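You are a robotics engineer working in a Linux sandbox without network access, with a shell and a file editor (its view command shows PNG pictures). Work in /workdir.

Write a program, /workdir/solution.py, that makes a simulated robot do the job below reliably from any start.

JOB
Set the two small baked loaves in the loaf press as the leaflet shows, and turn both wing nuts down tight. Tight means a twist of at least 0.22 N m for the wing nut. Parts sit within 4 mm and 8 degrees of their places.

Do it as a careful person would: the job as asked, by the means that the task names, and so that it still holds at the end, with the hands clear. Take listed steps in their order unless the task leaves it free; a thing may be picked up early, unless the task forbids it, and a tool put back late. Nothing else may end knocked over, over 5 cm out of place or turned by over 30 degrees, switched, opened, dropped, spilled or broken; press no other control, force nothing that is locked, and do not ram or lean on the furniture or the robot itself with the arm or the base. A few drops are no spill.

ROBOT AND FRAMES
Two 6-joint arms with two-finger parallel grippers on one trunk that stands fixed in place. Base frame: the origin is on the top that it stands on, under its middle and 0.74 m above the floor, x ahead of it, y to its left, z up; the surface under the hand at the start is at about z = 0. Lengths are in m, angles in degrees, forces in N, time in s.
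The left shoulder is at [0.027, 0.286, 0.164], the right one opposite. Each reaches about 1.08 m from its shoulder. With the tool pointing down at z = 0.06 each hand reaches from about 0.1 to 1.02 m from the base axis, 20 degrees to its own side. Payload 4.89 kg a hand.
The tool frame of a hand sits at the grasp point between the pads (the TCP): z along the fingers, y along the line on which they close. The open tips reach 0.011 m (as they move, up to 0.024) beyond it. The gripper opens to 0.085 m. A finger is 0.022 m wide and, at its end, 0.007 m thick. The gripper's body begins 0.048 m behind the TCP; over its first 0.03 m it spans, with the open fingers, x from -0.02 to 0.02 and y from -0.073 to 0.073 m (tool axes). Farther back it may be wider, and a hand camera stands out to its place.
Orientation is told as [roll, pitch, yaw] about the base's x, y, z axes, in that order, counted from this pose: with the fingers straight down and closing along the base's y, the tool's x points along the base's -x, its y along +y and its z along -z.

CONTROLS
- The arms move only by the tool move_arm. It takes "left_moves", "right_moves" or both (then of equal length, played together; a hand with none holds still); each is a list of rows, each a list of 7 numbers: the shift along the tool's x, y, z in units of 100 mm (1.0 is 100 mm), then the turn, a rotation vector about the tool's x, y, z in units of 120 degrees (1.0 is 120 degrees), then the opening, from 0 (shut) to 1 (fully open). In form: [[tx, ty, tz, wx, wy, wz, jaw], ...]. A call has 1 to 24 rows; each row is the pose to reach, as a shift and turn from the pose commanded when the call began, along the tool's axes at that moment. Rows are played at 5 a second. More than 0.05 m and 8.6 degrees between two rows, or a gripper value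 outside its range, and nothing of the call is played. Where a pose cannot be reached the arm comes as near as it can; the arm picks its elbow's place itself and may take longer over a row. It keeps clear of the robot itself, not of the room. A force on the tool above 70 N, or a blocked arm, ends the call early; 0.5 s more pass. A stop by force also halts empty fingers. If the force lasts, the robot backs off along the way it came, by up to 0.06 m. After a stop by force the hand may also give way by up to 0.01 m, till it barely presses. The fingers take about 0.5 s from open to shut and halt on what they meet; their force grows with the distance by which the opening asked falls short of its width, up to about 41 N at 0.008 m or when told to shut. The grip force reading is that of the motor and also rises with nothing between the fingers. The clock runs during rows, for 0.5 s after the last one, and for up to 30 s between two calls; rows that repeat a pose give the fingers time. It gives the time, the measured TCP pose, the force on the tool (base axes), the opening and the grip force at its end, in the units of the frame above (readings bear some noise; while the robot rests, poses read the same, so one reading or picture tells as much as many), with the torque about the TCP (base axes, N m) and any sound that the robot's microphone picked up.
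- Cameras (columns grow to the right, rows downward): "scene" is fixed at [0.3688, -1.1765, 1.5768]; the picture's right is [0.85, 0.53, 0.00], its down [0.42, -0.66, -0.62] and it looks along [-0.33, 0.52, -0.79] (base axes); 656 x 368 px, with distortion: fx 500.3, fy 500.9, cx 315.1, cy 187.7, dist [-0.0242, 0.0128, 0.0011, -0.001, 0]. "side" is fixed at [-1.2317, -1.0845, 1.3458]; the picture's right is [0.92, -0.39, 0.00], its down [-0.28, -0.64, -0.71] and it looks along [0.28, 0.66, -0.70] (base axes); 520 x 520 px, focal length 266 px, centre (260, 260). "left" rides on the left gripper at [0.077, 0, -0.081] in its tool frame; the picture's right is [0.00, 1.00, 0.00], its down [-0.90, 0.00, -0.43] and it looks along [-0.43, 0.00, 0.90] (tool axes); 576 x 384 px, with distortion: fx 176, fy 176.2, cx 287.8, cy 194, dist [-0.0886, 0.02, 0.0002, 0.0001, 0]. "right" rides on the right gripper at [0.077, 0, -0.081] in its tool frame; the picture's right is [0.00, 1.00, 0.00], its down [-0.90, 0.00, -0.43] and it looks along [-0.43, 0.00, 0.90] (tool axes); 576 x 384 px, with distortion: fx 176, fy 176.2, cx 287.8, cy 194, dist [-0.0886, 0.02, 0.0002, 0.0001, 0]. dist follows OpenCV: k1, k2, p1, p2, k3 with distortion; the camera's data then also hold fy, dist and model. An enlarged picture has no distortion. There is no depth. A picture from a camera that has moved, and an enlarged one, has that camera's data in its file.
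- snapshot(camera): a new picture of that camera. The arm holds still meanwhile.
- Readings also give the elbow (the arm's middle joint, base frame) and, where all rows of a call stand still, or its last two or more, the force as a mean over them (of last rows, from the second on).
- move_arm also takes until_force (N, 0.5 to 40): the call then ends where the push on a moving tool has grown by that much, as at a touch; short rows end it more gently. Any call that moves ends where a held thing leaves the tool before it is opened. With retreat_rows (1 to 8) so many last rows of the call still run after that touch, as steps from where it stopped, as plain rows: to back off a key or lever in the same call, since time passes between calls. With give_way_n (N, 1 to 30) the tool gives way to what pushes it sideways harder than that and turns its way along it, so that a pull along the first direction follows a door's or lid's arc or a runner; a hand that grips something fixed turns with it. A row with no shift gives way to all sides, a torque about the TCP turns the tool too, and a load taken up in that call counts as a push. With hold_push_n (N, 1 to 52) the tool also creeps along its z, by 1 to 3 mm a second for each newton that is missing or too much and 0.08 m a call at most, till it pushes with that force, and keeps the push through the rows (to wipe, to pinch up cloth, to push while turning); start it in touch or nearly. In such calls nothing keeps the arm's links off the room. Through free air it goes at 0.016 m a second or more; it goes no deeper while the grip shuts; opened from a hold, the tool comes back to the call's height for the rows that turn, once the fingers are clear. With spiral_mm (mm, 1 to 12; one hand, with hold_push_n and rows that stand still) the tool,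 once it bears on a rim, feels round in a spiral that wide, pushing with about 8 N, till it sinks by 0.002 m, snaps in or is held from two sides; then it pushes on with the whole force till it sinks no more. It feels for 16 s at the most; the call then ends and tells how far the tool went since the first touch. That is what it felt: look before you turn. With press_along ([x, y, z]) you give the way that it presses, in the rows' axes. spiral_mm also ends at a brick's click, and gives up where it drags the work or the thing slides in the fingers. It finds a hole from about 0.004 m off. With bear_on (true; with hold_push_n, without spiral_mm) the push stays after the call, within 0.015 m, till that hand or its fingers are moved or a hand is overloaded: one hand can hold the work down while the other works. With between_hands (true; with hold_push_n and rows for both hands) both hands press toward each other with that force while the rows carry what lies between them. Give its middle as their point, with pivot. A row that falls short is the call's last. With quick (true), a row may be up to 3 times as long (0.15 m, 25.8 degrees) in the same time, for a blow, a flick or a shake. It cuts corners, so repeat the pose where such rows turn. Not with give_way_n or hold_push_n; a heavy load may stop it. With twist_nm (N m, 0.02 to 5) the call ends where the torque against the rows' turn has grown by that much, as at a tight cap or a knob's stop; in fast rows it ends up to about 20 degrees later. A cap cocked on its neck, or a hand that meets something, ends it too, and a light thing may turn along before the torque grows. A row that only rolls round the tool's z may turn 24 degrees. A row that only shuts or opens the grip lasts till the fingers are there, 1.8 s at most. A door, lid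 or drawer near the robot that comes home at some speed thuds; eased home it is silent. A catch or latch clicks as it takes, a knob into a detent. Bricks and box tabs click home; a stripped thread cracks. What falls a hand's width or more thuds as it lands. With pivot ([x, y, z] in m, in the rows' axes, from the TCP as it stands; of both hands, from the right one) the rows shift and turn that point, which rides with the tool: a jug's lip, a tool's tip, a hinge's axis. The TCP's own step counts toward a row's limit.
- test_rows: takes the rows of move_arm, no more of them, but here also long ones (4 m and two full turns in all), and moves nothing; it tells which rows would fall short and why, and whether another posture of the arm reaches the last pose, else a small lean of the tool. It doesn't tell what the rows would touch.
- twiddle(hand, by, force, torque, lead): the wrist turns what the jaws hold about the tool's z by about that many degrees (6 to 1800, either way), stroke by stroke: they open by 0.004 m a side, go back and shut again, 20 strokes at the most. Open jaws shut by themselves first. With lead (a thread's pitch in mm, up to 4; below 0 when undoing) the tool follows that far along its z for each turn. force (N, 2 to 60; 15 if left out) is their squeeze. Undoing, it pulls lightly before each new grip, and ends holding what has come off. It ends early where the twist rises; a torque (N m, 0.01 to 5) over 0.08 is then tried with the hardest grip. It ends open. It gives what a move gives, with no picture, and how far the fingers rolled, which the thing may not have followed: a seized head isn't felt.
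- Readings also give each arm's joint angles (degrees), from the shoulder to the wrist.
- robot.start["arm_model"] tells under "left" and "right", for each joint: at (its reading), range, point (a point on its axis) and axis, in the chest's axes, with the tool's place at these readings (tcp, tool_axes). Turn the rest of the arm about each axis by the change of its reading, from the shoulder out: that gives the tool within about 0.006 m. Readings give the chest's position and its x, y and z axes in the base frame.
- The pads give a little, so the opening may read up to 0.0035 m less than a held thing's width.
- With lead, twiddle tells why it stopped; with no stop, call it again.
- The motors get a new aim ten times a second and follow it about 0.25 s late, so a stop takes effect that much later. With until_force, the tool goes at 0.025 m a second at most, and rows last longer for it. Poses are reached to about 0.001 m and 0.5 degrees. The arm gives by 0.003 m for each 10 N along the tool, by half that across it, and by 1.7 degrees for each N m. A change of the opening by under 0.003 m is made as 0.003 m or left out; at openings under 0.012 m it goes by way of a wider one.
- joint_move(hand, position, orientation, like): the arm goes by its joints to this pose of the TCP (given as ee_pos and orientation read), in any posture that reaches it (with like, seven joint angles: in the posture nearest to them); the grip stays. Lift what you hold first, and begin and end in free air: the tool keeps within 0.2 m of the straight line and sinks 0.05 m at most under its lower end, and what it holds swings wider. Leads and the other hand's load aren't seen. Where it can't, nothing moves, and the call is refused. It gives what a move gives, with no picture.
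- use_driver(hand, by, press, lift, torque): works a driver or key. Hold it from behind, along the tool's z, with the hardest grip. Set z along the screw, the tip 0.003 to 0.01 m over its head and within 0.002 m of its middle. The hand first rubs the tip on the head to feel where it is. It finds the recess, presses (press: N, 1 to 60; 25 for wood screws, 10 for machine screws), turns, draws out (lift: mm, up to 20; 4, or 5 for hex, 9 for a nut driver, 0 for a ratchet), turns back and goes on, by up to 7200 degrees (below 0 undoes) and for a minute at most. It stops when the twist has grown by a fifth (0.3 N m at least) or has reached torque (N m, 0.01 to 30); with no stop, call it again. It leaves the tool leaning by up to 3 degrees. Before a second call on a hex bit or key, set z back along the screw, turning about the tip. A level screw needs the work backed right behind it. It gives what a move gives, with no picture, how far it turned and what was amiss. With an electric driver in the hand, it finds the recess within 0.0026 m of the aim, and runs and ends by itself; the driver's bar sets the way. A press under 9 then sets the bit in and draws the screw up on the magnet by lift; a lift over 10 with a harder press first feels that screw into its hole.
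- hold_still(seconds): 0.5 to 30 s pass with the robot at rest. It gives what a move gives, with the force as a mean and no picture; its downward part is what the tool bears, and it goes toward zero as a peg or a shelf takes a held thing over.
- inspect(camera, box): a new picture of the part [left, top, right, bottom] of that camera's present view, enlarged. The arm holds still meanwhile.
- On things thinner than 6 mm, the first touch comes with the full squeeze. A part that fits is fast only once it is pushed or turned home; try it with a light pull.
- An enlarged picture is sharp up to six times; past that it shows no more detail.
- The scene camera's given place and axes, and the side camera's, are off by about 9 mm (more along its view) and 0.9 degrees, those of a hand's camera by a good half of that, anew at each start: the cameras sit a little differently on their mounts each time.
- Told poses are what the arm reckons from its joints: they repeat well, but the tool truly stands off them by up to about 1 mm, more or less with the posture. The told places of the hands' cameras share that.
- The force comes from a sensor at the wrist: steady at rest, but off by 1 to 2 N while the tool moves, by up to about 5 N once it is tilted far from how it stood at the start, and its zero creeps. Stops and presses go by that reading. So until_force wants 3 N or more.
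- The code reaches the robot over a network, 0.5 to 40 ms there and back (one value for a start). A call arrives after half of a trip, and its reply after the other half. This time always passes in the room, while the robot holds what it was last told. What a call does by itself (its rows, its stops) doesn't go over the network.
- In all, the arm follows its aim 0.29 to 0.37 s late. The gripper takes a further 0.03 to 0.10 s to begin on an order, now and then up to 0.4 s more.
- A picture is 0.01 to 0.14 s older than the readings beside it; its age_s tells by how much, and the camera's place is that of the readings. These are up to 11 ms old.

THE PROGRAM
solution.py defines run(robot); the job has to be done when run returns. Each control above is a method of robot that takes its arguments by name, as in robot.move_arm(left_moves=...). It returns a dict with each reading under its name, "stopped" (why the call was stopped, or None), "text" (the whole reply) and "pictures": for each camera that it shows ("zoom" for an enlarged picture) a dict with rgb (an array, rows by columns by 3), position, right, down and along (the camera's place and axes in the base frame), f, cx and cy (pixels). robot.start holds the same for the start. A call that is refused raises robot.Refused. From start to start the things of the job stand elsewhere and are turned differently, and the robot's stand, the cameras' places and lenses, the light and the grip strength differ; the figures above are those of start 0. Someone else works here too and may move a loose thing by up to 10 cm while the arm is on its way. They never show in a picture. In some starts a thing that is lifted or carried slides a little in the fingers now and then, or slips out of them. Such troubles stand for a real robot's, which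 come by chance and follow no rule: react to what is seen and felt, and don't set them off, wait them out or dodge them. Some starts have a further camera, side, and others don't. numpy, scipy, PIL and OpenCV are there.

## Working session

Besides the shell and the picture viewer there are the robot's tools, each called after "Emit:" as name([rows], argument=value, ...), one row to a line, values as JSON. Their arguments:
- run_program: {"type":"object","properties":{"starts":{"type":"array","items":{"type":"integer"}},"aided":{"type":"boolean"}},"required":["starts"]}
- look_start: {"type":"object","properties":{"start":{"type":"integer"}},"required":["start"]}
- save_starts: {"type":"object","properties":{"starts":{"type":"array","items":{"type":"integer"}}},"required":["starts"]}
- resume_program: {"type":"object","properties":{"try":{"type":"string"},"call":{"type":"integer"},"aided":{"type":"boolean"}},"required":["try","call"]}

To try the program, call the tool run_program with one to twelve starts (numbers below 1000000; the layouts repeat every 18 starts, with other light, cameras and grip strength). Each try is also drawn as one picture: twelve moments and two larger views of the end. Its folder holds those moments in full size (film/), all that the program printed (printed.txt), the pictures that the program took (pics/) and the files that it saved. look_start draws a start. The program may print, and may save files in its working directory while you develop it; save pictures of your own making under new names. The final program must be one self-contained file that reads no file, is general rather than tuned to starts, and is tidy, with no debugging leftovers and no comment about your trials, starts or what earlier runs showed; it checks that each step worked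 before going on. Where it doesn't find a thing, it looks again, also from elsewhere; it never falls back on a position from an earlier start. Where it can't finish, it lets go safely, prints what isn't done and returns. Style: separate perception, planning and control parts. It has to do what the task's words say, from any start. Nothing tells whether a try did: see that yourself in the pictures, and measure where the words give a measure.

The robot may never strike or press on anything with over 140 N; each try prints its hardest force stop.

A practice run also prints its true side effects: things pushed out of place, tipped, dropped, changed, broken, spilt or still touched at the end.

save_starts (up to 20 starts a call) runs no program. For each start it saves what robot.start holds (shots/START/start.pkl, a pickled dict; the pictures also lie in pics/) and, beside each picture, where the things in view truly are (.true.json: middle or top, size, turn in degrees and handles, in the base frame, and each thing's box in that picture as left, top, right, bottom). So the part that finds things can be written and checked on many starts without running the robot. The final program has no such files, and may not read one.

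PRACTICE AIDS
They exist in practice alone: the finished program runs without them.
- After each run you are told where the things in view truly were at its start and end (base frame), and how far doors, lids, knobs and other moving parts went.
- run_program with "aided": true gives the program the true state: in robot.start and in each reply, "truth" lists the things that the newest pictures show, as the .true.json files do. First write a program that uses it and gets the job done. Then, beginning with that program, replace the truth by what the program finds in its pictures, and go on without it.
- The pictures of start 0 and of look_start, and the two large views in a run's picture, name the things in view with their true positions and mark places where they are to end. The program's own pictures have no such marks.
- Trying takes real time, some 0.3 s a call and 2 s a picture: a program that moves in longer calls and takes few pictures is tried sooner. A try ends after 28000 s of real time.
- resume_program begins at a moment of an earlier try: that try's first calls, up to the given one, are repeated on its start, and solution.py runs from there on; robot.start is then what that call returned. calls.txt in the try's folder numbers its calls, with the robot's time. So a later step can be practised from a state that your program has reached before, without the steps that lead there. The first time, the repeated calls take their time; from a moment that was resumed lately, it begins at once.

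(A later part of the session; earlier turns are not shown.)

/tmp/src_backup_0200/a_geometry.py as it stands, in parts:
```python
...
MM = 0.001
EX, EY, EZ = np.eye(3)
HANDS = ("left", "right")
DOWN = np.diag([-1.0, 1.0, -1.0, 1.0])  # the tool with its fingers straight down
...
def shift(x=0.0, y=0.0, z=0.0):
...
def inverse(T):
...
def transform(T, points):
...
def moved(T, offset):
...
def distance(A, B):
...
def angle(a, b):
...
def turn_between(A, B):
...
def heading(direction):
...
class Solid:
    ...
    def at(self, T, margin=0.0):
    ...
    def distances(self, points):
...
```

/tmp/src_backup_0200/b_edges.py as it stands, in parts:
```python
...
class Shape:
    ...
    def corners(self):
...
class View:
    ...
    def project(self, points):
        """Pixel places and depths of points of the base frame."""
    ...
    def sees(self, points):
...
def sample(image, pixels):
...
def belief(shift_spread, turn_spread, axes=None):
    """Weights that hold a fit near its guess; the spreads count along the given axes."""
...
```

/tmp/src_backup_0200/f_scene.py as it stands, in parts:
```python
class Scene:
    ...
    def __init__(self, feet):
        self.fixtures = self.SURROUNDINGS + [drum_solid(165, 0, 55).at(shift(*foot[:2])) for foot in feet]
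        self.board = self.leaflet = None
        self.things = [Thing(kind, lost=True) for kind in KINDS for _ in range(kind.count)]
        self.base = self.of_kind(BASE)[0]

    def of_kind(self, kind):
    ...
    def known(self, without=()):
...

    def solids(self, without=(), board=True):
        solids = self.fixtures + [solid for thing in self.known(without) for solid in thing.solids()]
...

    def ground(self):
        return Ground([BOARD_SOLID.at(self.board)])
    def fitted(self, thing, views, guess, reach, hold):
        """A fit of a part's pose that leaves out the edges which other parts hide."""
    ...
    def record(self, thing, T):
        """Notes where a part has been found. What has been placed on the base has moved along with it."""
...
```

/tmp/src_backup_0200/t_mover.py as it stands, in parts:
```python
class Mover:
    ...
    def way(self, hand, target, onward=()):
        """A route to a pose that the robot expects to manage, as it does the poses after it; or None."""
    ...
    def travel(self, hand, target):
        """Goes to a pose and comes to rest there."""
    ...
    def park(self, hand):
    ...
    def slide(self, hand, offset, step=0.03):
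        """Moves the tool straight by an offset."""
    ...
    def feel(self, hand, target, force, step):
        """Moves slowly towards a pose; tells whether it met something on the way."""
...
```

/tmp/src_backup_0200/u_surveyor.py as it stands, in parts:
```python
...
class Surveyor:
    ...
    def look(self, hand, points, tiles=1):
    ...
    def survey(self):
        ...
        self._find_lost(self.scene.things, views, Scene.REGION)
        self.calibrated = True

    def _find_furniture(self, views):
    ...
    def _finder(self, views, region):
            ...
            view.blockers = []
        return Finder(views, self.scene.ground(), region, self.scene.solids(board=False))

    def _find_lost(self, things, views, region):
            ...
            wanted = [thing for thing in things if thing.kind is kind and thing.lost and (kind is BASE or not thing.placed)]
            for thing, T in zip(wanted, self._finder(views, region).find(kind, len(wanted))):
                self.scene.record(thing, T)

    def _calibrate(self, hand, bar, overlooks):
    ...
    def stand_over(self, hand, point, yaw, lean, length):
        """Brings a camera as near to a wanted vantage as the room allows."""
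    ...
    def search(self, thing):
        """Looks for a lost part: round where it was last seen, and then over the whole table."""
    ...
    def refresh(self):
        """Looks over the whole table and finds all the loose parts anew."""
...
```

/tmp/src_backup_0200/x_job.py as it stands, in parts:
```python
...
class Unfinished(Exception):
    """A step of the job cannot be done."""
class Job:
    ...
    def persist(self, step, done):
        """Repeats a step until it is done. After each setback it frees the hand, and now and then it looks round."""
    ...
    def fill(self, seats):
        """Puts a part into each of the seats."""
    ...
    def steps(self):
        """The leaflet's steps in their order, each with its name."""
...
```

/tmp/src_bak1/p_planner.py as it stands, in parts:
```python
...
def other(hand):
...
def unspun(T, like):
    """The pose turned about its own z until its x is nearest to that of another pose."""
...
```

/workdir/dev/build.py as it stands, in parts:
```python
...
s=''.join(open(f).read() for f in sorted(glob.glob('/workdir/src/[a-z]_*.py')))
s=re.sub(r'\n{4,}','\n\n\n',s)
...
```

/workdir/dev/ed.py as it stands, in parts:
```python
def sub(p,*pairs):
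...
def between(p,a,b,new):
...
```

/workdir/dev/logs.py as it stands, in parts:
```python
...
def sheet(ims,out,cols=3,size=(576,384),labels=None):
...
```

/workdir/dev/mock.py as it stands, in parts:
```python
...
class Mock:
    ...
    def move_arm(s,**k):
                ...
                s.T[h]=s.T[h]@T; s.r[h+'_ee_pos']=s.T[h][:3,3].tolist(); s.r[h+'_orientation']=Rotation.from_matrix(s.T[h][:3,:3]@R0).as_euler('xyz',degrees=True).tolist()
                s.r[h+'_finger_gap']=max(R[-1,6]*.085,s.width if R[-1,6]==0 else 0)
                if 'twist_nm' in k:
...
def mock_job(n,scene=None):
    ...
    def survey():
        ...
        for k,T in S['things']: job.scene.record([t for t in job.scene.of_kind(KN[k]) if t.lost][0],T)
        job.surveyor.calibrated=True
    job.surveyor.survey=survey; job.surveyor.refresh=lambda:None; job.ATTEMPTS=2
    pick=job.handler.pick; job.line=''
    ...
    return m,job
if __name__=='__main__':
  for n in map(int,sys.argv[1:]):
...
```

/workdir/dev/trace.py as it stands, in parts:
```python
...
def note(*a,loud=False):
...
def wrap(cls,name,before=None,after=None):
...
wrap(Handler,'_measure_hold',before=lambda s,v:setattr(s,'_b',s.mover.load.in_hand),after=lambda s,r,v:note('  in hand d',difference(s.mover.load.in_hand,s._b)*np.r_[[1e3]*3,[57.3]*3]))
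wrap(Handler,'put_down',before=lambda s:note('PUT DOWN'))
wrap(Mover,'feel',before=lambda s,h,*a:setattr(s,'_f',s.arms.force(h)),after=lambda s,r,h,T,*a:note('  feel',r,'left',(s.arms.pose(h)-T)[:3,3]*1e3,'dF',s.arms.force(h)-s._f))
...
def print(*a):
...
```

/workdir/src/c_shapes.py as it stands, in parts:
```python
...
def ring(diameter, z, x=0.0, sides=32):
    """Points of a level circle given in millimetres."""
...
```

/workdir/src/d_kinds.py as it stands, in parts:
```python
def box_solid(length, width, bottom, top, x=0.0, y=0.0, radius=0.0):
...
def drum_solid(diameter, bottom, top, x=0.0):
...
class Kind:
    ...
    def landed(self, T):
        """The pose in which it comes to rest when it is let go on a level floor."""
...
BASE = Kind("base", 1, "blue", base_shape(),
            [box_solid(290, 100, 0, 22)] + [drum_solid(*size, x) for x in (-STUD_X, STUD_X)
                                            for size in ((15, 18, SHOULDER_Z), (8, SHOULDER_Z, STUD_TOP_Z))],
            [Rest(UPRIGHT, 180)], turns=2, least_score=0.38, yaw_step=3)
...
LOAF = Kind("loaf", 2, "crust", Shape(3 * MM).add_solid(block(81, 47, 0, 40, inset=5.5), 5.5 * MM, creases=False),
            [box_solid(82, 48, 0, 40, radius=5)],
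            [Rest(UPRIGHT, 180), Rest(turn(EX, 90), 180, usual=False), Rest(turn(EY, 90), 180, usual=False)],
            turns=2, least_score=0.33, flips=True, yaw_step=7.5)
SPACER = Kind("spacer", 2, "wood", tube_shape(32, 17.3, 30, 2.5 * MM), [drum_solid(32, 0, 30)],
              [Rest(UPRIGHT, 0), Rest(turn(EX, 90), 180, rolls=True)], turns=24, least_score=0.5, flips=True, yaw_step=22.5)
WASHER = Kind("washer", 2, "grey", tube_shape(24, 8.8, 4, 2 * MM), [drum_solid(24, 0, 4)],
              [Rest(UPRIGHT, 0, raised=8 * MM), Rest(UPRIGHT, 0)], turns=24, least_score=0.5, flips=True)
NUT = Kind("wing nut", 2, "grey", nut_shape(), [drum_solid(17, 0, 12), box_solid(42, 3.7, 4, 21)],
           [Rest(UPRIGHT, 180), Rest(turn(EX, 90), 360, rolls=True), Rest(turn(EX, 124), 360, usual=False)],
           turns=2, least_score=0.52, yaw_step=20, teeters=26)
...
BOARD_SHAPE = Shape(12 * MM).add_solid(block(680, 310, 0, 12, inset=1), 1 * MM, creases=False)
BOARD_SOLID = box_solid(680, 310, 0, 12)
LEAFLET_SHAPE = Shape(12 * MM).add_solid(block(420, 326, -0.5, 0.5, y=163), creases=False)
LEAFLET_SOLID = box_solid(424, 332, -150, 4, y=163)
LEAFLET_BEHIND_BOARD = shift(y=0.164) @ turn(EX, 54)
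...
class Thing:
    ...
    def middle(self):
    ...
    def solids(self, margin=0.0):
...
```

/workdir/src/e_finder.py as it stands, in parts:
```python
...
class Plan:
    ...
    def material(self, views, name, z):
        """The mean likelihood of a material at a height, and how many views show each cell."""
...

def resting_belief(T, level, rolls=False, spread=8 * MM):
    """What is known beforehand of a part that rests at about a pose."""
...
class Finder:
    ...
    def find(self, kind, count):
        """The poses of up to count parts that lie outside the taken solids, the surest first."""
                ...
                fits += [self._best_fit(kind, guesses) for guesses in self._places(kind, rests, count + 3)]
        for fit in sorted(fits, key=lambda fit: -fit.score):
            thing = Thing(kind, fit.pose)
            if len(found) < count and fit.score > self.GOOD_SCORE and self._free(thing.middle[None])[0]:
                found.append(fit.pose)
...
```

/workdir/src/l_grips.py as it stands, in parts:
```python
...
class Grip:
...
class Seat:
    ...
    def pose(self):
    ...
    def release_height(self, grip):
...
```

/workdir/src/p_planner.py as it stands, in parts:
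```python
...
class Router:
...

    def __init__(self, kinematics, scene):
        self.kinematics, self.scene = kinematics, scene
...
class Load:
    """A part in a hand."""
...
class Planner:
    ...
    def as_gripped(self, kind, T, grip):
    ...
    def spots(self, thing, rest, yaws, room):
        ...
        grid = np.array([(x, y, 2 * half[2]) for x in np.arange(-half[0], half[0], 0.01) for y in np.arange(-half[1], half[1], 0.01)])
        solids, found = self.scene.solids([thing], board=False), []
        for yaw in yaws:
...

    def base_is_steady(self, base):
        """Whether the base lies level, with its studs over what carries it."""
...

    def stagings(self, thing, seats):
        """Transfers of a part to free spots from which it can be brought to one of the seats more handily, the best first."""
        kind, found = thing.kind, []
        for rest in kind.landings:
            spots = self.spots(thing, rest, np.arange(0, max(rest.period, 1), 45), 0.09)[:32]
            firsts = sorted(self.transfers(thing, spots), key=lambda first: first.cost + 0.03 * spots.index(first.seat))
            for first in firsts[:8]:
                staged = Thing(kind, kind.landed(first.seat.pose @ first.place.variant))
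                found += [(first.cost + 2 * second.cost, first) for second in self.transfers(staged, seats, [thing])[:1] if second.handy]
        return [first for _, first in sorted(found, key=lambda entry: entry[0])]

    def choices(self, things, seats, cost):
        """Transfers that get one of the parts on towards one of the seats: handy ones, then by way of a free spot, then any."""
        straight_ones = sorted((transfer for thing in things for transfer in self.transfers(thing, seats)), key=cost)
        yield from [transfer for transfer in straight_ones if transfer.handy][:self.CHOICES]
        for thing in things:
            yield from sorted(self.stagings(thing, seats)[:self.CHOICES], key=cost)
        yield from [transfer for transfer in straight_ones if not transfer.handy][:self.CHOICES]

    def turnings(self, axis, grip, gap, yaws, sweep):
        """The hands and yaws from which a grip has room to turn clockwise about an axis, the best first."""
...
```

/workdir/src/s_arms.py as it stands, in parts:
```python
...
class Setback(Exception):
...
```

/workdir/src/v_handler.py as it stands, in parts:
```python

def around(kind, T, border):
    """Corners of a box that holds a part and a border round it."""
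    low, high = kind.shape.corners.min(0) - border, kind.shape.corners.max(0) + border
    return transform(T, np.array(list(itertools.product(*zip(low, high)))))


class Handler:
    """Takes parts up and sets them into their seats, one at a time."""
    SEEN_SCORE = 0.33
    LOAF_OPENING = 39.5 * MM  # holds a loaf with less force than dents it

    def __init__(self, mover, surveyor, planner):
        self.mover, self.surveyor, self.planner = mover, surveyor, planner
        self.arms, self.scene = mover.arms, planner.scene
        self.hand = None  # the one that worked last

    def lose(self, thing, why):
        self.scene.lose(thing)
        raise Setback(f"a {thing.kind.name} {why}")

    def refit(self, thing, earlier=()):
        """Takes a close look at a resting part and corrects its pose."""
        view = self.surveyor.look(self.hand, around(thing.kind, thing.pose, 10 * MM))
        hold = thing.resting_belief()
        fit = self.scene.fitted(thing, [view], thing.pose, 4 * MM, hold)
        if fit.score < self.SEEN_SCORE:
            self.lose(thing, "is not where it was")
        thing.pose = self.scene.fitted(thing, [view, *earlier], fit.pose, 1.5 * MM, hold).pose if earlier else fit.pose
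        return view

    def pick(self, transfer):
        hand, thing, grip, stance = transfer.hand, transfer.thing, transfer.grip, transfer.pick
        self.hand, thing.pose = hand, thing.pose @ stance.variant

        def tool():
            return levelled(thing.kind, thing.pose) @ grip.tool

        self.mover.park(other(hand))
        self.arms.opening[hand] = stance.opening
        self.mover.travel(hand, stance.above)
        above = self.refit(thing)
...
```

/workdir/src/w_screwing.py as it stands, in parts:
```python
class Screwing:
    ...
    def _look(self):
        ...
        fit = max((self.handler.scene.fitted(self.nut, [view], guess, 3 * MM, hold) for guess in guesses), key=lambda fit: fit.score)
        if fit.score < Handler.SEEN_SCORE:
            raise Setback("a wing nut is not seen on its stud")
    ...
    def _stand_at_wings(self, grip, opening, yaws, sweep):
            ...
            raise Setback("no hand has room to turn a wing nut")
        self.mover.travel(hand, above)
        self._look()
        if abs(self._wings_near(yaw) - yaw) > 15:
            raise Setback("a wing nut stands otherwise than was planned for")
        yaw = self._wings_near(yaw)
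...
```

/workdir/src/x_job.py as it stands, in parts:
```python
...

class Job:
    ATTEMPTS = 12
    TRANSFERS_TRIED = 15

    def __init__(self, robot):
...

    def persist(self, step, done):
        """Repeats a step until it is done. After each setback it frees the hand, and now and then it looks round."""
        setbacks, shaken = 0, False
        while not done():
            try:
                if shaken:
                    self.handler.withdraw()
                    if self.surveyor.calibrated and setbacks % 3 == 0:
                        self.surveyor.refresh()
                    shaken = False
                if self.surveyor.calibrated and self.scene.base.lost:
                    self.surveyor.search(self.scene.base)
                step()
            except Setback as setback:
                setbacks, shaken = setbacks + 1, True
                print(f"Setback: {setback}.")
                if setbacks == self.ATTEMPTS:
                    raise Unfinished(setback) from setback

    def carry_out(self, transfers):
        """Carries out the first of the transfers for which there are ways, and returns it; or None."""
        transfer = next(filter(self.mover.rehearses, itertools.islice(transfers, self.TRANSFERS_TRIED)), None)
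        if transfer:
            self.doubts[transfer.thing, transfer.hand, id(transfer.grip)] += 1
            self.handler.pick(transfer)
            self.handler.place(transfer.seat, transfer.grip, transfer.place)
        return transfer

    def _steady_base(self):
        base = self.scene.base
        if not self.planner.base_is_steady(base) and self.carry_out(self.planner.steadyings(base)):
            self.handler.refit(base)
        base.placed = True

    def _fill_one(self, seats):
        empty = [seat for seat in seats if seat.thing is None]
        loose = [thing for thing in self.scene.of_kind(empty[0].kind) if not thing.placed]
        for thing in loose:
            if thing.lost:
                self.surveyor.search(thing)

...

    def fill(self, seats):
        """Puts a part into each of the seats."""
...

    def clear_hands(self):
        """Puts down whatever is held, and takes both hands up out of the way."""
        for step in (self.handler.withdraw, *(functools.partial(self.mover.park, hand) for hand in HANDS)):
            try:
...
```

```bash
cd /workdir && cat > /tmp/e3.py <<'EOF'
exec(open('/workdir/dev/ed.py').read())
between('src/p_planner.py','    def stagings(','    def turnings(','''    def stagings(self, thing, seats):
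        """Pairs of transfers that bring a part to a free spot, and from there to one of the seats."""
        kind, found = thing.kind, []
        for rest in kind.landings:
            spots = self.spots(thing, rest, np.arange(0, max(rest.period, 1), 45), 0.09)[:32]
            for first in sorted(self.transfers(thing, spots), key=lambda first: first.cost + 0.03 * spots.index(first.seat))[:8]:
                staged = Thing(kind, kind.landed(first.seat.pose @ first.place.variant))
                found += [(first, second) for second in self.transfers(staged, seats, [thing])[:1]]
        return found

    def choices(self, things, seats, cost):
        """Transfers that get one of the parts on towards one of the seats. Those that end handily there come first."""
        straight_ones = sorted((transfer for thing in things for transfer in self.transfers(thing, seats)), key=cost)
        yield from [transfer for transfer in straight_ones if transfer.handy][:self.CHOICES]
        staged = sorted((pair for thing in things for pair in self.stagings(thing, seats)), key=lambda pair: cost(pair[0]) + 2 * pair[1].cost)
        yield from [first for first, second in staged if second.handy][:self.CHOICES]
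        yield from [transfer for transfer in straight_ones if not transfer.handy][:self.CHOICES]
        yield from [first for first, second in staged if not second.handy][:self.CHOICES]

''')
open('/workdir/src/v_handler.py','w').write('''

def around(kind, T, border):
    """Corners of a box that holds a part and a border round it."""
    low, high = kind.shape.corners.min(0) - border, kind.shape.corners.max(0) + border
    return transform(T, np.array(list(itertools.product(*zip(low, high)))))


class Handler:
    """Takes parts up and sets them into their seats, one at a time."""
    LOAF_OPENINGS = MM * np.array([50.6, 47.5, 44.4, 41.3, 38.2])
    LOAF_HELD, LOAF_GONE = 2.8, 1.0  # squeezes in N, far below one that dents

    def __init__(self, mover, surveyor, planner):
        self.mover, self.surveyor, self.planner = mover, surveyor, planner
        self.arms, self.scene = mover.arms, planner.scene
        self.hand = None  # the one that worked last

    def lose(self, thing, why):
        self.scene.lose(thing)
        raise Setback(f"a {thing.kind.name} {why}")

    def refit(self, thing, earlier=()):
        """Takes a close look at a resting part and corrects its pose."""
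        view = self.surveyor.look(self.hand, around(thing.kind, thing.pose, 10 * MM))
        hold = thing.resting_belief()
        fit = self.scene.fitted(thing, [view], thing.pose, 4 * MM, hold)
        if fit.score < thing.kind.least_score:
            self.lose(thing, "is not where it was")
        thing.pose = self.scene.fitted(thing, [view, *earlier], fit.pose, 1.5 * MM, hold).pose if earlier else fit.pose
        return view

    def pick(self, transfer):
        hand, thing, grip, stance = transfer.hand, transfer.thing, transfer.grip, transfer.pick
        self.hand, thing.pose = hand, thing.pose @ stance.variant

        def tool(height=0.0):
            return moved(self.planner.as_gripped(thing.kind, thing.pose, grip) @ grip.tool, height * stance.up)

        self.mover.park(other(hand))
        self.arms.opening[hand] = stance.opening
        self.mover.travel(hand, stance.above)
        above = self.refit(thing)
        if distance(tool(), stance.tool) > 5 * MM or turn_between(tool(), stance.tool) > 8:
            raise Setback(f"a {thing.kind.name} lies otherwise than was planned for")
        self.arms.go(hand, tool(Planner.PICK_RISE - 0.01))
        if self.mover.feel(hand, tool(1.5 * MM), 6, 5 * MM) and distance(self.arms.aim[hand], tool()) > 4.5 * MM:
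            raise Setback(f"the fingers met something on the way to a {thing.kind.name}")
        self.arms.settle(hand)
        self.refit(thing, [above])
        self.arms.go(hand, tool(0.0 if grip.fallen is None else -MM))
        self._shut(thing.kind, grip)
        self.mover.load = Load(hand, thing, inverse(tool()) @ thing.pose, grip.width, transfer)
        self._check_hold()
        self.mover.slide(hand, Planner.FIRST_LIFT * EZ, 0.01)
        self._check_hold()

    def _shut(self, kind, grip):
        """Closes on a loaf by small steps until they hold it, and on anything else at first gently and then hard."""
        for opening in self.LOAF_OPENINGS if kind is LOAF else (grip.width + 2 * MM, grip.width - 3 * MM, 0.0):
            self.arms.set_jaws(self.hand, opening)
            if kind is LOAF and self.arms.squeeze(self.hand) > self.LOAF_HELD:
                break

    def _check_hold(self):
        """Makes sure that the jaws are still on the part, and moves its record along with the hand."""
        load = self.mover.load
        load.thing.pose = self.arms.pose(load.hand) @ load.in_hand
        if load.thing.kind is LOAF:
            held = self.arms.squeeze(load.hand) > self.LOAF_GONE
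        else:
            held = abs(self.arms.gap(load.hand) - load.width + MM) < 4.5 * MM
        if not held:
            self.mover.load = None
            self.lose(load.thing, "is not between the fingers")

    def _measure_hold(self, view):
        """Corrects the held part's pose in the hand, also if it has slid."""
        load, tool = self.mover.load, view.tool
        thing, guess = load.thing, tool @ load.in_hand
        fit = self.scene.fitted(thing, [view], guess, 2.5 * MM, belief([1.5 * MM, 0.4 * MM, 0.5 * MM], [1.5, 2, 1.5], tool))
        loose = belief([5 * MM, 0.4 * MM, 5 * MM], [2, 8, 2], tool)
        for x, z in ((0, 0), (0, 5), (0, 10), (5, 2), (-5, 2)):
            slid = self.scene.fitted(thing, [view], moved(guess, tool[:3, :3] @ [x * MM, 0, z * MM]), 5 * MM, loose)
            if slid.score > fit.score + 0.06:
                fit = slid
        if fit.score < thing.kind.least_score:
            raise Setback(f"a {thing.kind.name} is not seen to be held rightly")
        thing.pose, load.in_hand = fit.pose, inverse(tool) @ fit.pose

    def measure_base(self):
        """Makes sure in a wide view that the base is still there, and corrects its pose."""
        base = self.scene.base
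        view = self.surveyor.look(self.hand, around(BASE, base.pose, 10 * MM), tiles=2)
        fit = self.scene.fitted(base, [view], base.pose, 3 * MM, belief([1.5 * MM, 1.5 * MM, 0.15 * MM], [0.1, 0.1, 0.5]))
        if fit.score < BASE.least_score:
            self.lose(base, "is not where it was")
        self.scene.record(base, fit.pose)

    def measure_host(self, seat, view):
        """Corrects the pose of the part that carries a seat, if a close view shows enough of it."""
        play = (0.6 * MM, 0.1) if seat.host is self.scene.base else (1.2 * MM, 0.5)
        fit = self.scene.fitted(seat.host, [view], seat.host.pose, 2.5 * MM, belief([play[0], play[0], 0.15 * MM], [0.1, 0.1, play[1]]))
        if fit.score > seat.host.kind.least_score:
            self.scene.record(seat.host, fit.pose)

    def _true_grip(self, seat, planned):
        load = self.mover.load
        return Grip(inverse(unspun(load.in_hand, inverse(planned.tool)) if seat.any_turn else load.in_hand), load.width)

    def place(self, seat, planned, stance):
        """Brings the held part over a seat, lowers it in and lets it go."""
        hand, thing, grip = self.hand, self.mover.load.thing, planned
        soft = thing.kind is LOAF  # has no edges to be measured by while it is held

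        def tool(height, aside=(0, 0)):
            return seat.pose @ shift(*aside, height) @ stance.variant @ grip.tool

        try:
            self.mover.travel(hand, stance.above)
        finally:
            self._check_hold()
        if seat.host is not None:
            self.measure_base()
        for hover in (Planner.PLACE_RISE, 12 * MM if soft else 6 * MM):
            if hover < Planner.PLACE_RISE:
                self.arms.go(hand, tool(seat.entry + hover), 0.01)
                self.arms.settle(hand)
                self._check_hold()
            target = around(thing.kind, seat.pose @ stance.variant, 12 * MM)
            view = self.surveyor.look(hand, np.vstack([target, around(thing.kind, thing.pose, 8 * MM)]))
            if not soft and not seat.rough:
                self._measure_hold(view)
            if seat.host is not None:
                self.measure_host(seat, view)
            grip = self._true_grip(seat, planned)
        self.arms.go(hand, tool(seat.entry + hover))
        self._check_hold()
        release = seat.release_height(grip)
        self._insert(seat, tool, release, stance.up)
        self.arms.set_jaws(hand, grip.width + Planner.RELEASE_SPARE)
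        self.mover.load = None
        sunk = min(0.0, (seat.pose @ stance.variant - thing.pose)[:3, 3] @ stance.up)
        thing.pose = thing.kind.landed(moved(thing.pose, sunk * stance.up))
        self.mover.slide(hand, (seat.entry - release + Planner.PLACE_RISE + 0.02) * stance.up, 0.015)
        self.arms.settle(hand)
        if seat.host is not None and not self.finds_seated(seat, thing):
            self.lose(thing, "is not seen in its place")

    def _insert(self, seat, tool, release, up):
        """Lowers the held part to its height of release, feeling round for the way in where it is blocked."""
        hand = self.hand

        def height():
            return (self.arms.pose(hand) - tool(0))[:3, 3] @ up

        goal = release - 1.5 * MM * seat.firm
        for aside in [(0, 0)] + [way[:2] for size in (2.4, 4.5) for way in ring(size, 0, sides=6)]:
            if any(aside):
                self.arms.go(hand, tool(height() + 2.5 * MM, aside))
                self._check_hold()
            self.mover.feel(hand, tool(goal, aside), 4, 2 * MM)
            self._check_hold()
            if seat.host is None or height() < release + 2 * MM:
                return
        raise Setback(f"a {seat.kind.name} does not go into its place")

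    def finds_seated(self, seat, thing):
        """Looks whether a part sits in a seat, and books it there if it does."""
        kind = thing.kind
        upright = [T for T in seat.pose @ kind.symmetries if T[2, 2] > 0]
        seated = unspun(seat.pose, thing.pose) if seat.any_turn else min(upright, key=lambda T: turn_between(T, thing.pose))
        view = self.surveyor.look(self.hand, around(kind, seated, 15 * MM))
        fit = self.scene.fitted(thing, [view], seated, 3 * MM, belief([1.2 * MM, 1.2 * MM, 0.4 * MM], [0.7, 0.7, 3]))
        if fit.score > kind.least_score and top_likeness(kind, fit.pose, view) > 0.4:
            self.scene.record(thing, fit.pose)
            thing.placed, seat.thing = True, thing
        return thing.placed

    def look_into(self, seat, thing):
        """Goes to see whether a part that was lost near a seat has ended in it."""
        place = seat.pose[:3, 3] + seat.entry * EZ
        self.hand = HANDS[bool(place[1] < 0)]
        self.mover.park(other(self.hand))
        self.surveyor.stand_over(self.hand, place, heading(seat.pose[:3, 1] * np.sign(seat.pose[0, 1])), 10, 0.17)
        self.measure_base()
        return self.finds_seated(seat, thing)

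    def unload(self):
        """Tries once more to bring the held part to the seat that it was taken for, or else puts it down."""
        load = self.mover.load
        self.hand, transfer, load.transfer = load.hand, load.transfer, None
        self.mover.park(other(load.hand))
        grip = Grip(inverse(load.in_hand), load.width)
        seats = [transfer.seat] if transfer and transfer.seat.host is not None else []
        reach = self.mover.router.reach(load.hand, [load.thing])
        for seat in itertools.chain(seats, self.planner.dumps(load.thing)):
            stance = self.planner.leaving(reach, seat, grip)
            if stance and self.mover.way(load.hand, stance.above, [stance.tool]):
                return self.place(seat, grip, stance)
        raise Setback(f"there is no room to put a {load.thing.kind.name} down")

    def withdraw(self):
        """Frees the working hand after a setback."""
        hand = self.hand
        if hand is None:
            return
        if self.mover.load is None and self.arms.opening[hand] < self.arms.gap(hand) + MM:
            self.arms.set_jaws(hand, self.arms.gap(hand) + 0.012)
        if self.arms.aim[hand][2, 3] < 0.2:
            self.mover.slide(hand, 0.045 * EZ)
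        self.arms.settle(hand)
        if self.mover.load:
            self._check_hold()
''')
sub('src/p_planner.py',('''    def base_is_steady(''','''    def dumps(self, thing):
        """Seats on the board at which a part may just be got out of the hand."""
        for rest in thing.kind.landings:
            for spot in self.spots(thing, rest, np.arange(0, max(rest.period, 1), 30), 0.06)[:24]:
                spot.rough = True
                yield spot

    def base_is_steady('''))
sub('src/e_finder.py',('''def resting_belief(''','''def top_likeness(kind, T, view):
    """How well the colours on top of an upright part suit its material."""
    body = kind.shape.pieces[0]
    probes = transform(T, np.c_[0.75 * body[:, :2], np.full(len(body), body[:, 2].max())])
    probes = probes[view.sees(probes)]
    return float(sample(view.material(kind.material), view.project(probes)[0][None]).mean()) if len(probes) else 0.0


def resting_belief('''),
('''        for fit in sorted(fits, key=lambda fit: -fit.score):
            thing = Thing(kind, fit.pose)
            if len(found) < count and fit.score > self.GOOD_SCORE and''','''        least = self.HOPELESS_SCORE if kind is BASE else self.GOOD_SCORE  # much of the base may be covered
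        for fit in sorted(fits, key=lambda fit: -fit.score):
            thing = Thing(kind, fit.pose)
            if len(found) < count and fit.score > least and'''))
sub('src/u_surveyor.py',('''            for thing, T in zip(wanted, self._finder(views, region).find(kind, len(wanted))):
                self.scene.record(thing, T)
''','''            for T in self._finder(views, region).find(kind, len(wanted)):
                nearest = min((thing for thing in wanted if thing.lost), key=lambda thing: thing.pose is not None and distance(thing.pose, T))
                self.scene.record(nearest, T)
'''))
sub('src/w_screwing.py',('''        if fit.score < Handler.SEEN_SCORE:''','''        if fit.score < NUT.least_score:'''),
('''        self.mover.travel(hand, above)
        self._look()
''','''        self.mover.travel(hand, above)
        self.handler.measure_base()
        self._look()
'''))
between('src/x_job.py','class Job:','    def __init__','''class Job:
    ROUNDS = 18

''')
between('src/x_job.py','    def persist(','    def fill(','''    def persist(self, step, done):
        """Repeats a step until it is done, and sets things in order after each setback."""
        setbacks, shaken, reason = 0, False, "it gets no further"
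        for _ in range(self.ROUNDS):
            try:
                if shaken:
                    self._recover(look_round=setbacks % 3 == 0)
                    shaken = False
                if not done():
                    step()
            except Setback as setback:
                setbacks, shaken, reason = setbacks + 1, True, setback
                print(f"Setback: {setback}.")
            if done() and not shaken:
                return
        raise Unfinished(reason)

    def _recover(self, look_round):
        self.handler.withdraw()
        if self.surveyor.calibrated:
            if look_round:
                self.surveyor.refresh()
            if self.scene.base.lost:
                self.surveyor.search(self.scene.base)
            if self.mover.load:
                self.handler.unload()

    def carry_out(self, transfers):
        """Carries out the first of the transfers for which there are ways. Tells whether there was one."""
        transfer = next(filter(self.mover.rehearses, transfers), None)
        if transfer:
            self.doubts[transfer.thing, transfer.hand, id(transfer.grip)] += 1
            self.handler.pick(transfer)
            self.handler.place(transfer.seat, transfer.grip, transfer.place)
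        return transfer is not None

    def _steady_base(self):
        base = self.scene.base
        if base.lost:
            self.surveyor.search(base)
        if not self.planner.base_is_steady(base) and self.carry_out(itertools.islice(self.planner.steadyings(base), Planner.CHOICES)):
            self.handler.refit(base)
        base.placed = True

    def _fill_one(self, seats):
        empty = [seat for seat in seats if seat.thing is None]
        loose = [thing for thing in self.scene.of_kind(empty[0].kind) if not thing.placed]
        for thing in loose:
            if thing.lost:
                near = [seat for seat in empty if thing.pose is not None and np.hypot(*(seat.pose[:3, 3] - thing.middle)[:2]) < 0.04]
                if any(self.handler.look_into(seat, thing) for seat in near):
                    return
                self.surveyor.search(thing)

        def cost(transfer):
            doubts = self.doubts[transfer.thing, transfer.hand, id(transfer.grip)]
            return transfer.cost + 0.5 * doubts + 0.2 * (transfer.hand != self.handler.hand)

        if not self.carry_out(self.planner.choices(loose, empty, cost)):
            raise Setback(f"no hand can take a {loose[0].kind.name} where it lies")

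''')
sub('src/x_job.py',('''        for step in (self.handler.withdraw, *(''','''        for step in (self.handler.withdraw, self._empty_hand, *('''),
('''    def clear_hands(self):''','''    def _empty_hand(self):
        if self.mover.load:
            self.mover.load.transfer = None
            self.handler.unload()

    def clear_hands(self):'''))
sub('dev/trace.py',("wrap(Handler,'put_down',before=lambda s:note('PUT DOWN'))","wrap(Handler,'unload',before=lambda s:note('UNLOAD'))\n_tl=top_likeness\ndef top_likeness(*a):\n    r=_tl(*a); note(f'  likeness {r:.2f}'); return r"))
sub('dev/mock.py',("job.ATTEMPTS=2","job.ROUNDS=6; globals()['top_likeness']=lambda *a:1"),("s.r[h+'_finger_gap']=max(R[-1,6]*.085,s.width if R[-1,6]==0 else 0)","s.r[h+'_finger_gap']=max(R[-1,6]*.085,s.width if R[-1,6]==0 else 0); s.r[h+'_grip_force']=3"))
EOF
python3 /tmp/e3.py; python3 dev/build.py; cat dev/dv.py | head -20; (python3 dev/mock.py 18 19 20 21 22 23 > /tmp/m1.txt 2>&1 & python3 dev/mock.py 24 25 26 30 31 33 > /tmp/m2.txt 2>&1; wait; cat /tmp/m1.txt /tmp/m2.txt | cut -c1-330)
```

```text
2360 lines
import sys; sys.path.insert(0,'/workdir/dev')
import glob
for _f in sorted(glob.glob('/workdir/src/[a-z]_*.py')): exec(compile(open(_f).read(),_f,'exec'))
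from logs import *
np.set_printoptions(precision=4,suppress=True,linewidth=200)
R0=np.diag([-1.,1,-1])
def rpy2R(o): return Rotation.from_euler('xyz',o,degrees=True).as_matrix()@R0
def told(p):
    u,_,v=np.linalg.svd(np.array([p['right'],p['down'],p['along']]).T); return pose(u@v,p['position'])
def shots(L):
    prev=L[0]['reply']; out=[]
    for e in L:
        if 'left_ee_pos' in e['reply']: prev=e['reply']
        if e['name']=='inspect':
            p=pic(e); h=e['kw']['camera']
            out.append(dict(n=e['n'],tag=e['tag'],hand=h,pic=p,told=told(p),ee=pose(rpy2R(prev[h+'_orientation']),prev[h+'_ee_pos']) if h in('left','right') else None,gap=prev.get(h+'_finger_gap'),truth=e['reply'].get('truth'),box=e['kw']['box']))
    return out
def draw(view,items,scale=1,crop=None):
    im=cv2.resize(view.rgb,None,fx=scale,fy=scale,interpolation=cv2.INTER_CUBIC)
    for k,(shape,T) in enumerate(items):
18  bas:l*[[0.036 0.004] 14] mou:l mou:l loa:r loa:r pla:r pla:r spa:l spa:l bar:l was:l was:l win:l win:l(3.0,0/64)* win:l | rows 3073 calls 497 cpu 41
19  bas:l*[[0.051 0.004] 84] mou:l mou:l loa:l loa:r pla:r pla:r spa:l spa:l(1.4,30/30) bar:l was:l was:l win:r(3.0,0/64)* win:r win:r(2.7,0/64)* win:r | rows 3227 calls 520 cpu 70
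20  mou:l mou:l loa:r loa:r pla:r pla:r spa:l spa:l(1.3,30/30) bar:l was:l was:l win:l(2.9,0/64)* win:l win:l(3.2,0/64)* win:r | rows 3120 calls 502 cpu 69
21  bas:l*[[0.047 0.016] 14] mou:l mou:l loa:r loa:r pla:r pla:r spa:l spa:l(3.1,46/45) bar:l was:l was:l win:l(3.1,0/64)* win:l win:l(3.1,0/64)* win:r | rows 3170 calls 520 cpu 67
Setback: no hand can take a wing nut where it lies.
Setback: no hand can take a wing nut where it lies.
Setback: no hand can take a wing nut where it lies.
Setback: no hand can take a wing nut where it lies.
   UNFINISHED the wing nuts no hand can take a wing nut where it lies
22  mou:l mou:l loa:r loa:r pla:r pla:r spa:l spa:l(1.9,22/45) bar:l was:l was:l win:l(3.2,0/64)* win:l | rows 1392 calls 293 cpu 38
Setback: no hand can take a spacer where it lies.
Setback: no hand can take a spacer where it lies.
Setback: no hand can take a spacer where it lies.
Setback: no hand can take a spacer where it lies.
Setback: no hand can take a spacer where it lies.
Setback: no hand can take a spacer where it lies.
   UNFINISHED the spacers no hand can take a spacer where it lies
23  mou:l mou:l loa:l loa:r pla:r pla:r | rows 829 calls 163 cpu 134
24  mou:l mou:l loa:r loa:r pla:r pla:r spa:l spa:l(3.1,46/45) bar:l was:l was:l win:l(2.6,0/64)* win:l win:l(3.2,0/64)* win:l | rows 3104 calls 497 cpu 74
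25  mou:l mou:l loa:r loa:r pla:r pla:r spa:l spa:l(2.8,45/45) bar:l was:l was:l win:l win:r | rows 2935 calls 460 cpu 25
26  bas:r*[[0.056 0.002] 23] mou:l mou:l loa:r loa:r pla:r pla:r spa:l spa:l(3.2,46/45) bar:l was:l was:r win:r win:r(3.2,0/64)* win:r | rows 3079 calls 497 cpu 42
30  bas:r*[[ 0.048 -0.001] 17] mou:l mou:l loa:r loa:r pla:r pla:r spa:l spa:l bar:l was:l was:l win:l(2.9,0/64)* win:l win:r(3.1,0/64)* win:r | rows 3161 calls 515 cpu 71
31  bas:l*[[0.062 0.001] 29] mou:l mou:l loa:r loa:r pla:r pla:r spa:l spa:l(3.1,46/45) bar:l was:l was:l win:l(2.7,0/64)* win:l win:l(3.2,0/64)* win:l | rows 3172 calls 517 cpu 72
Setback: no hand can take a wing nut where it lies.
Setback: no hand can take a wing nut where it lies.
Setback: no hand can take a wing nut where it lies.
Setback: no hand can take a wing nut where it lies.
   UNFINISHED the wing nuts no hand can take a wing nut where it lies
33  bas:l*[[ 0.062 -0.022] 20] mou:l mou:l loa:r loa:r pla:r pla:r spa:l spa:l(3.1,46/45) bar:l was:l was:l win:l(3.1,0/64)* win:l | rows 1459 calls 311 cpu 45
```

```bash
cd /workdir && cat > dev/stuck.py <<'EOF'
"""stuck.py N...: runs the mock until the first setback, pickles the state to /tmp/stuckN.pkl and draws it"""
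__name__='x'
exec(open('/workdir/dev/mock.py').read())
def topdown(scene,ext=(0.0,0.6,-0.35,0.55),res=1.1e-3,extra=()):
    X,Y=np.meshgrid(np.arange(ext[1],ext[0],-res),np.arange(ext[3],ext[2],-res),indexing='ij'); im=np.zeros(X.shape+(3,),np.uint8)+60
    for z,c in ((.005,(40,120,60)),(.016,(60,90,200)),(.04,(200,200,200)),(.1,(220,160,60))):
        P=np.stack([X,Y,X*0+z],-1).reshape(-1,3); d=np.min([s.distances(P) for s in scene.solids()],0).reshape(X.shape); im[d<0.0005]=c
    return im
ims=[]
for n in map(int,sys.argv[1:]):
    m,job=mock_job(n); job.ROUNDS=18
    def stop(**k): raise Unfinished('x')
    job._recover=stop
    try:
        for name,step in job.steps(): step()
    except Unfinished: pass
    pickle.dump(dict(things=[(t.kind.name,t.pose,t.placed) for t in job.scene.things],board=job.scene.board,leaflet=job.scene.leaflet,aim=job.arms.aim),open(f'/tmp/stuck{n}.pkl','wb'))
    print(n,[(t.kind.name,(t.middle*1e3).round(),round(angle(t.pose[:3,2],EZ)),round(heading(t.pose[:3,2]))) for t in job.scene.things if not t.placed and t.kind in(NUT,SPACER)])
    ims.append(topdown(job.scene))
sheet(ims,'/tmp/s.png',cols=min(2,len(ims)),size=ims[0].shape[1::-1])
EOF
python3 dev/stuck.py 22 33 23
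```

```text
Traceback (most recent call last):
  File "/workdir/dev/stuck.py", line 3, in <module>
    exec(open('/workdir/dev/mock.py').read())
    ~~~~^^^^^^^^^^^^^^^^^^^^^^^^^^^^^^^^^^^^^
  File "<string>", line 2, in <module>
  File "<string>", line 1, in <module>
  File "<string>", line 3, in <module>
  File "/workdir/src/p_planner.py", line 56, in <module>
    @dataclass
     ^^^^^^^^^
AttributeError: 'NoneType' object has no attribute '__dict__'. Did you mean: '__dir__'?
```

View /tmp/s.png

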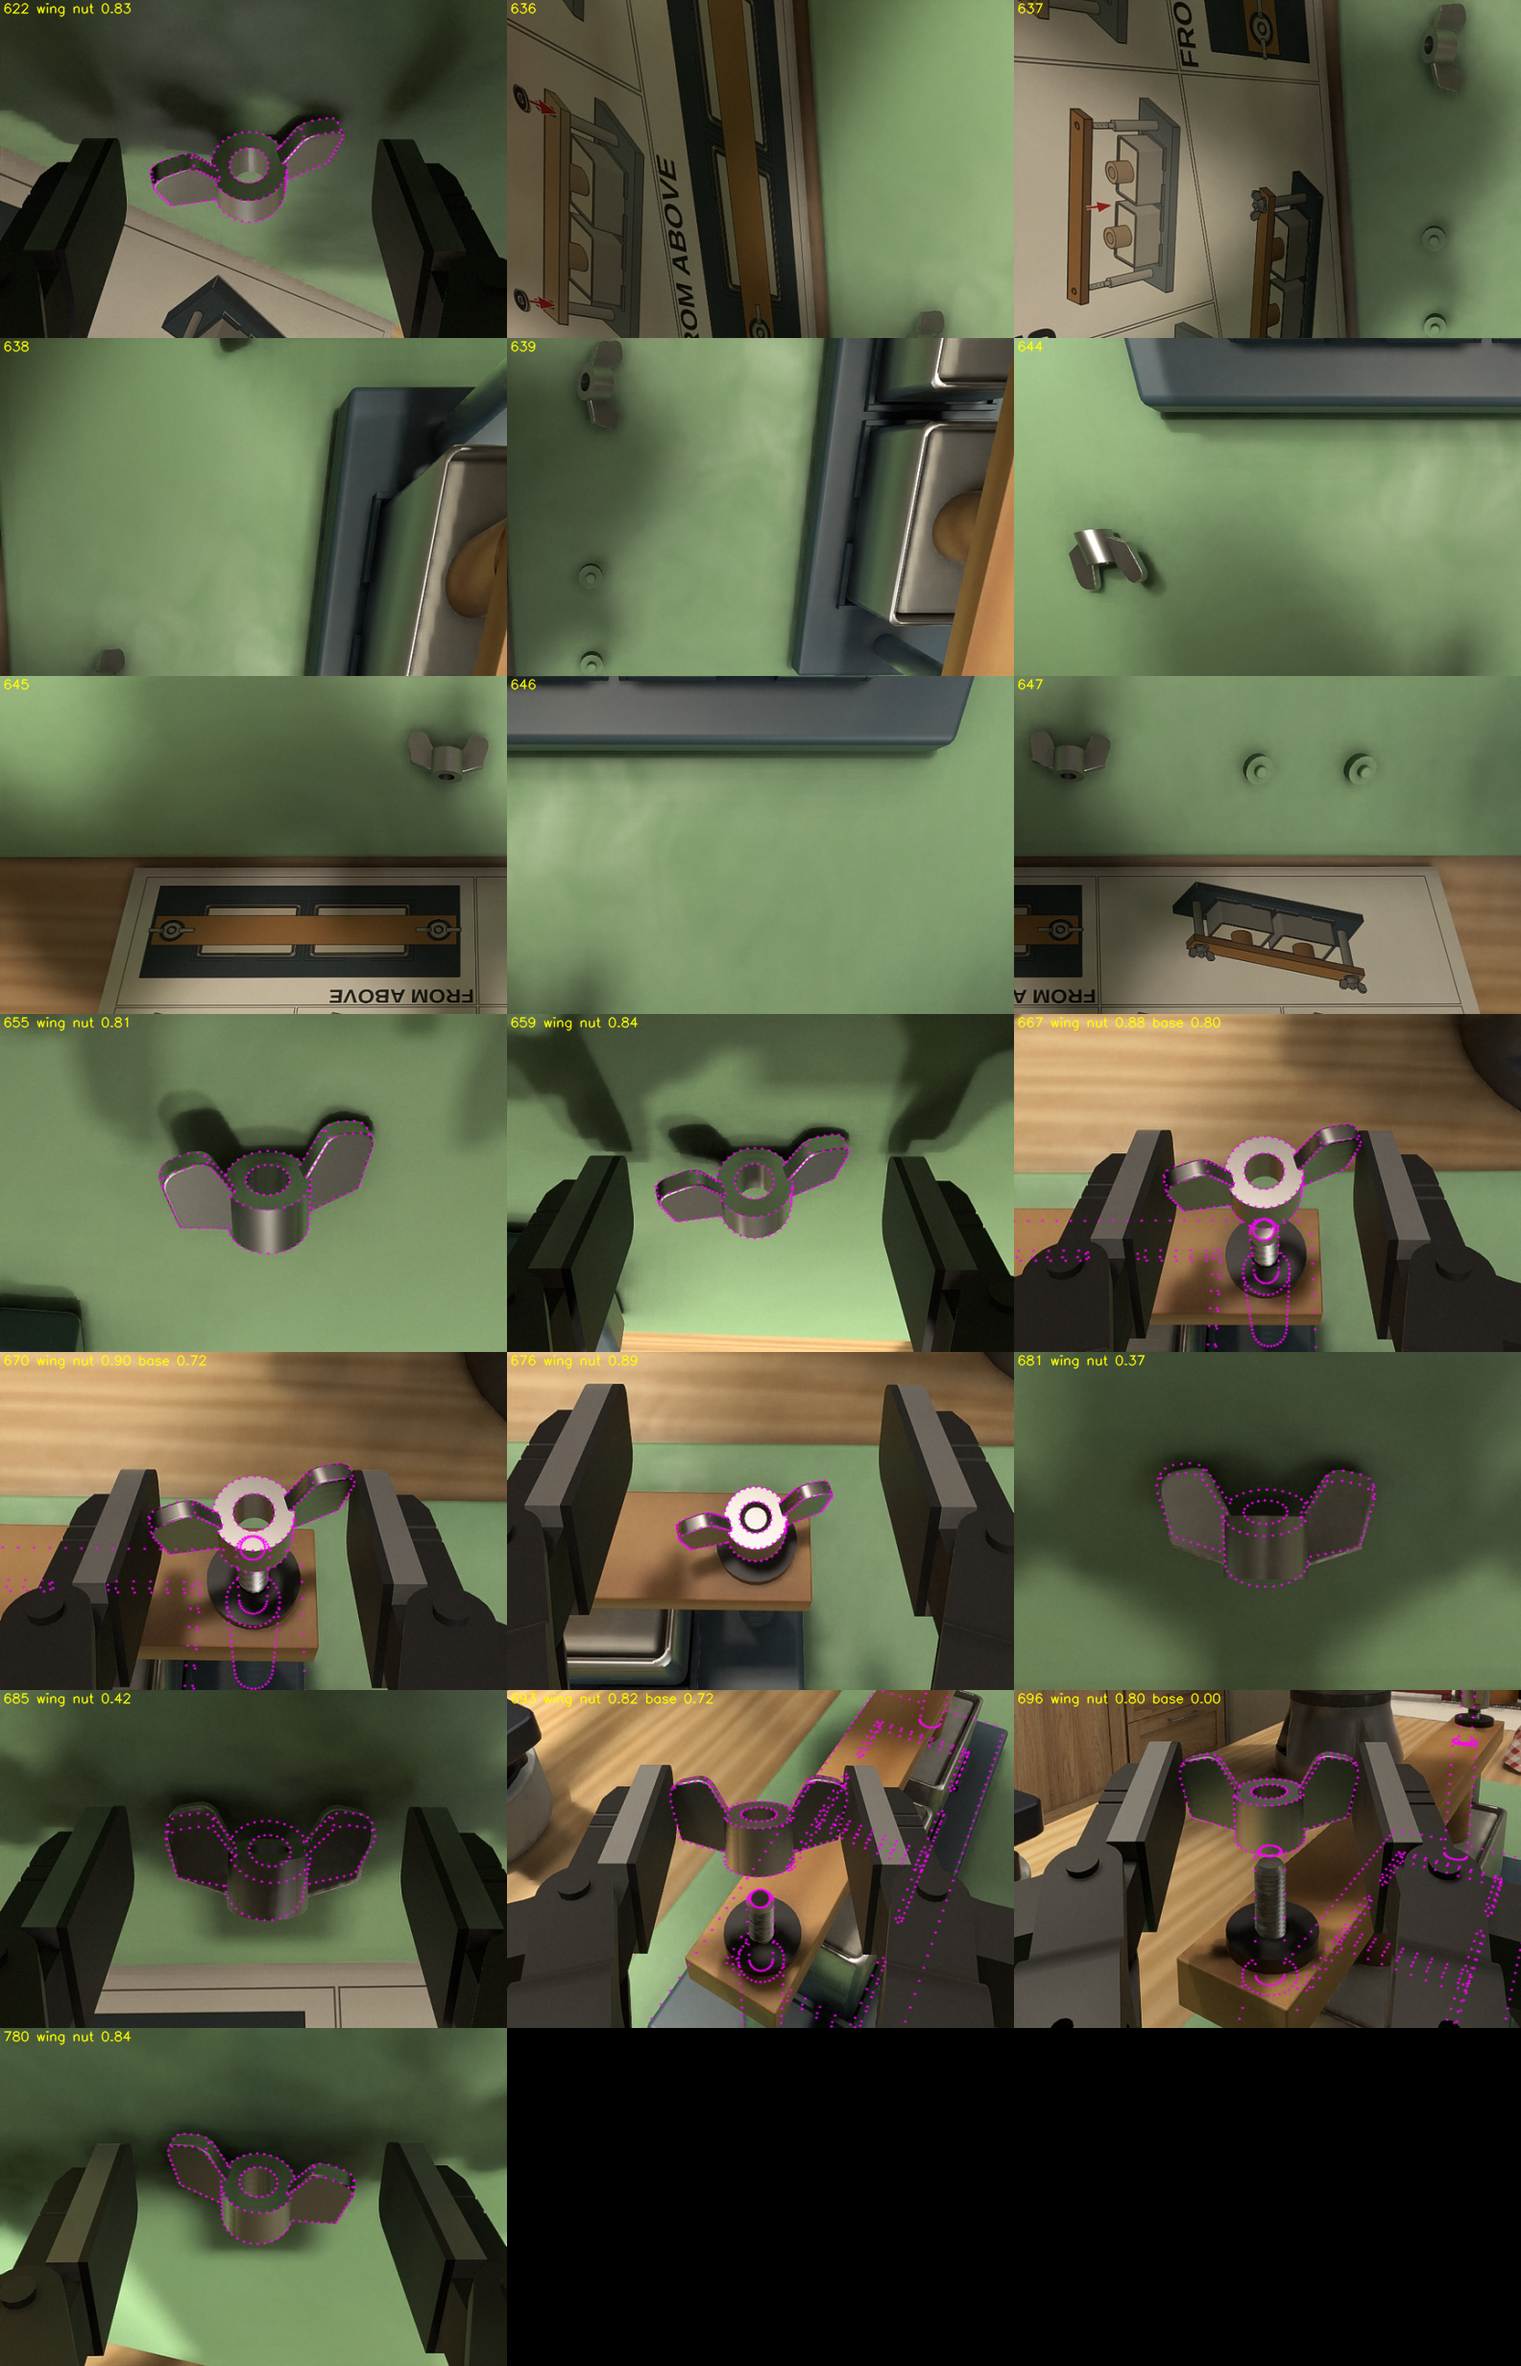

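```bash
cd /workdir && cat > /tmp/e4.py <<'EOF'
exec(open('/workdir/dev/ed.py').read())
between('src/f_scene.py','    def solids(self, without','    def ground(','''    def bodies(self, without=()):
        """The solids of all that stands on the table and on the board."""
        leaflet = [] if self.leaflet is None else [LEAFLET_SOLID.at(self.leaflet)]
        return self.fixtures + leaflet + [solid for thing in self.known(without) for solid in thing.solids()]

    def solids(self, without=()):
        return self.bodies(without) + self.pegs + ([] if self.board is None else [BOARD_SOLID.at(self.board)])

''')
sub('src/f_scene.py',('''        self.board = self.leaflet = None
''','''        self.board = self.leaflet = None
        self.pegs = []  # those of the board, on which the washers lie
'''))
sub('src/d_kinds.py',('''BOARD_SOLID = box_solid(680, 310, 0, 12)
''','''BOARD_SOLID = box_solid(680, 310, 0, 12)
PEG_SOLID = drum_solid(13, 12, 25)
'''))
sub('src/u_surveyor.py',('self.scene.solids(board=False)','self.scene.bodies()'),
('''        self.calibrated = True
''','''        self.scene.pegs = [PEG_SOLID.at(shift(*washer.middle[:2])) for washer in self.scene.of_kind(WASHER) if not washer.lost]
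        self.calibrated = True
'''))
sub('src/p_planner.py',('self.scene.solids([thing], board=False)','self.scene.bodies([thing]) + self.scene.pegs'))
sub('dev/mock.py',("if __name__=='__main__':","if 'mock' in sys.argv[0]:"),("        job.surveyor.calibrated=True","        job.surveyor.calibrated=True; job.scene.pegs=[PEG_SOLID.at(shift(*w.middle[:2])) for w in job.scene.of_kind(WASHER)]"))
sub('dev/stuck.py',("__name__='x'\n",""))
EOF
python3 /tmp/e4.py; rm /tmp/s.png; python3 dev/stuck.py 22 33 23
```

```text
Setback: no hand can take a wing nut where it lies.
22 [('wing nut', array([321., 161.,  20.]), 90, -48)]
Setback: no hand can take a wing nut where it lies.
33 [('wing nut', array([327.,  20.,  20.]), 90, 93)]
Setback: no hand can take a spacer where it lies.
23 [('spacer', array([176., 464.,  16.]), 90, -83), ('spacer', array([133., 307.,  15.]), 0, 70), ('wing nut', array([329., -84.,  21.]), 90, -155), ('wing nut', array([411., 112.,  23.]), 0, -1)]
```

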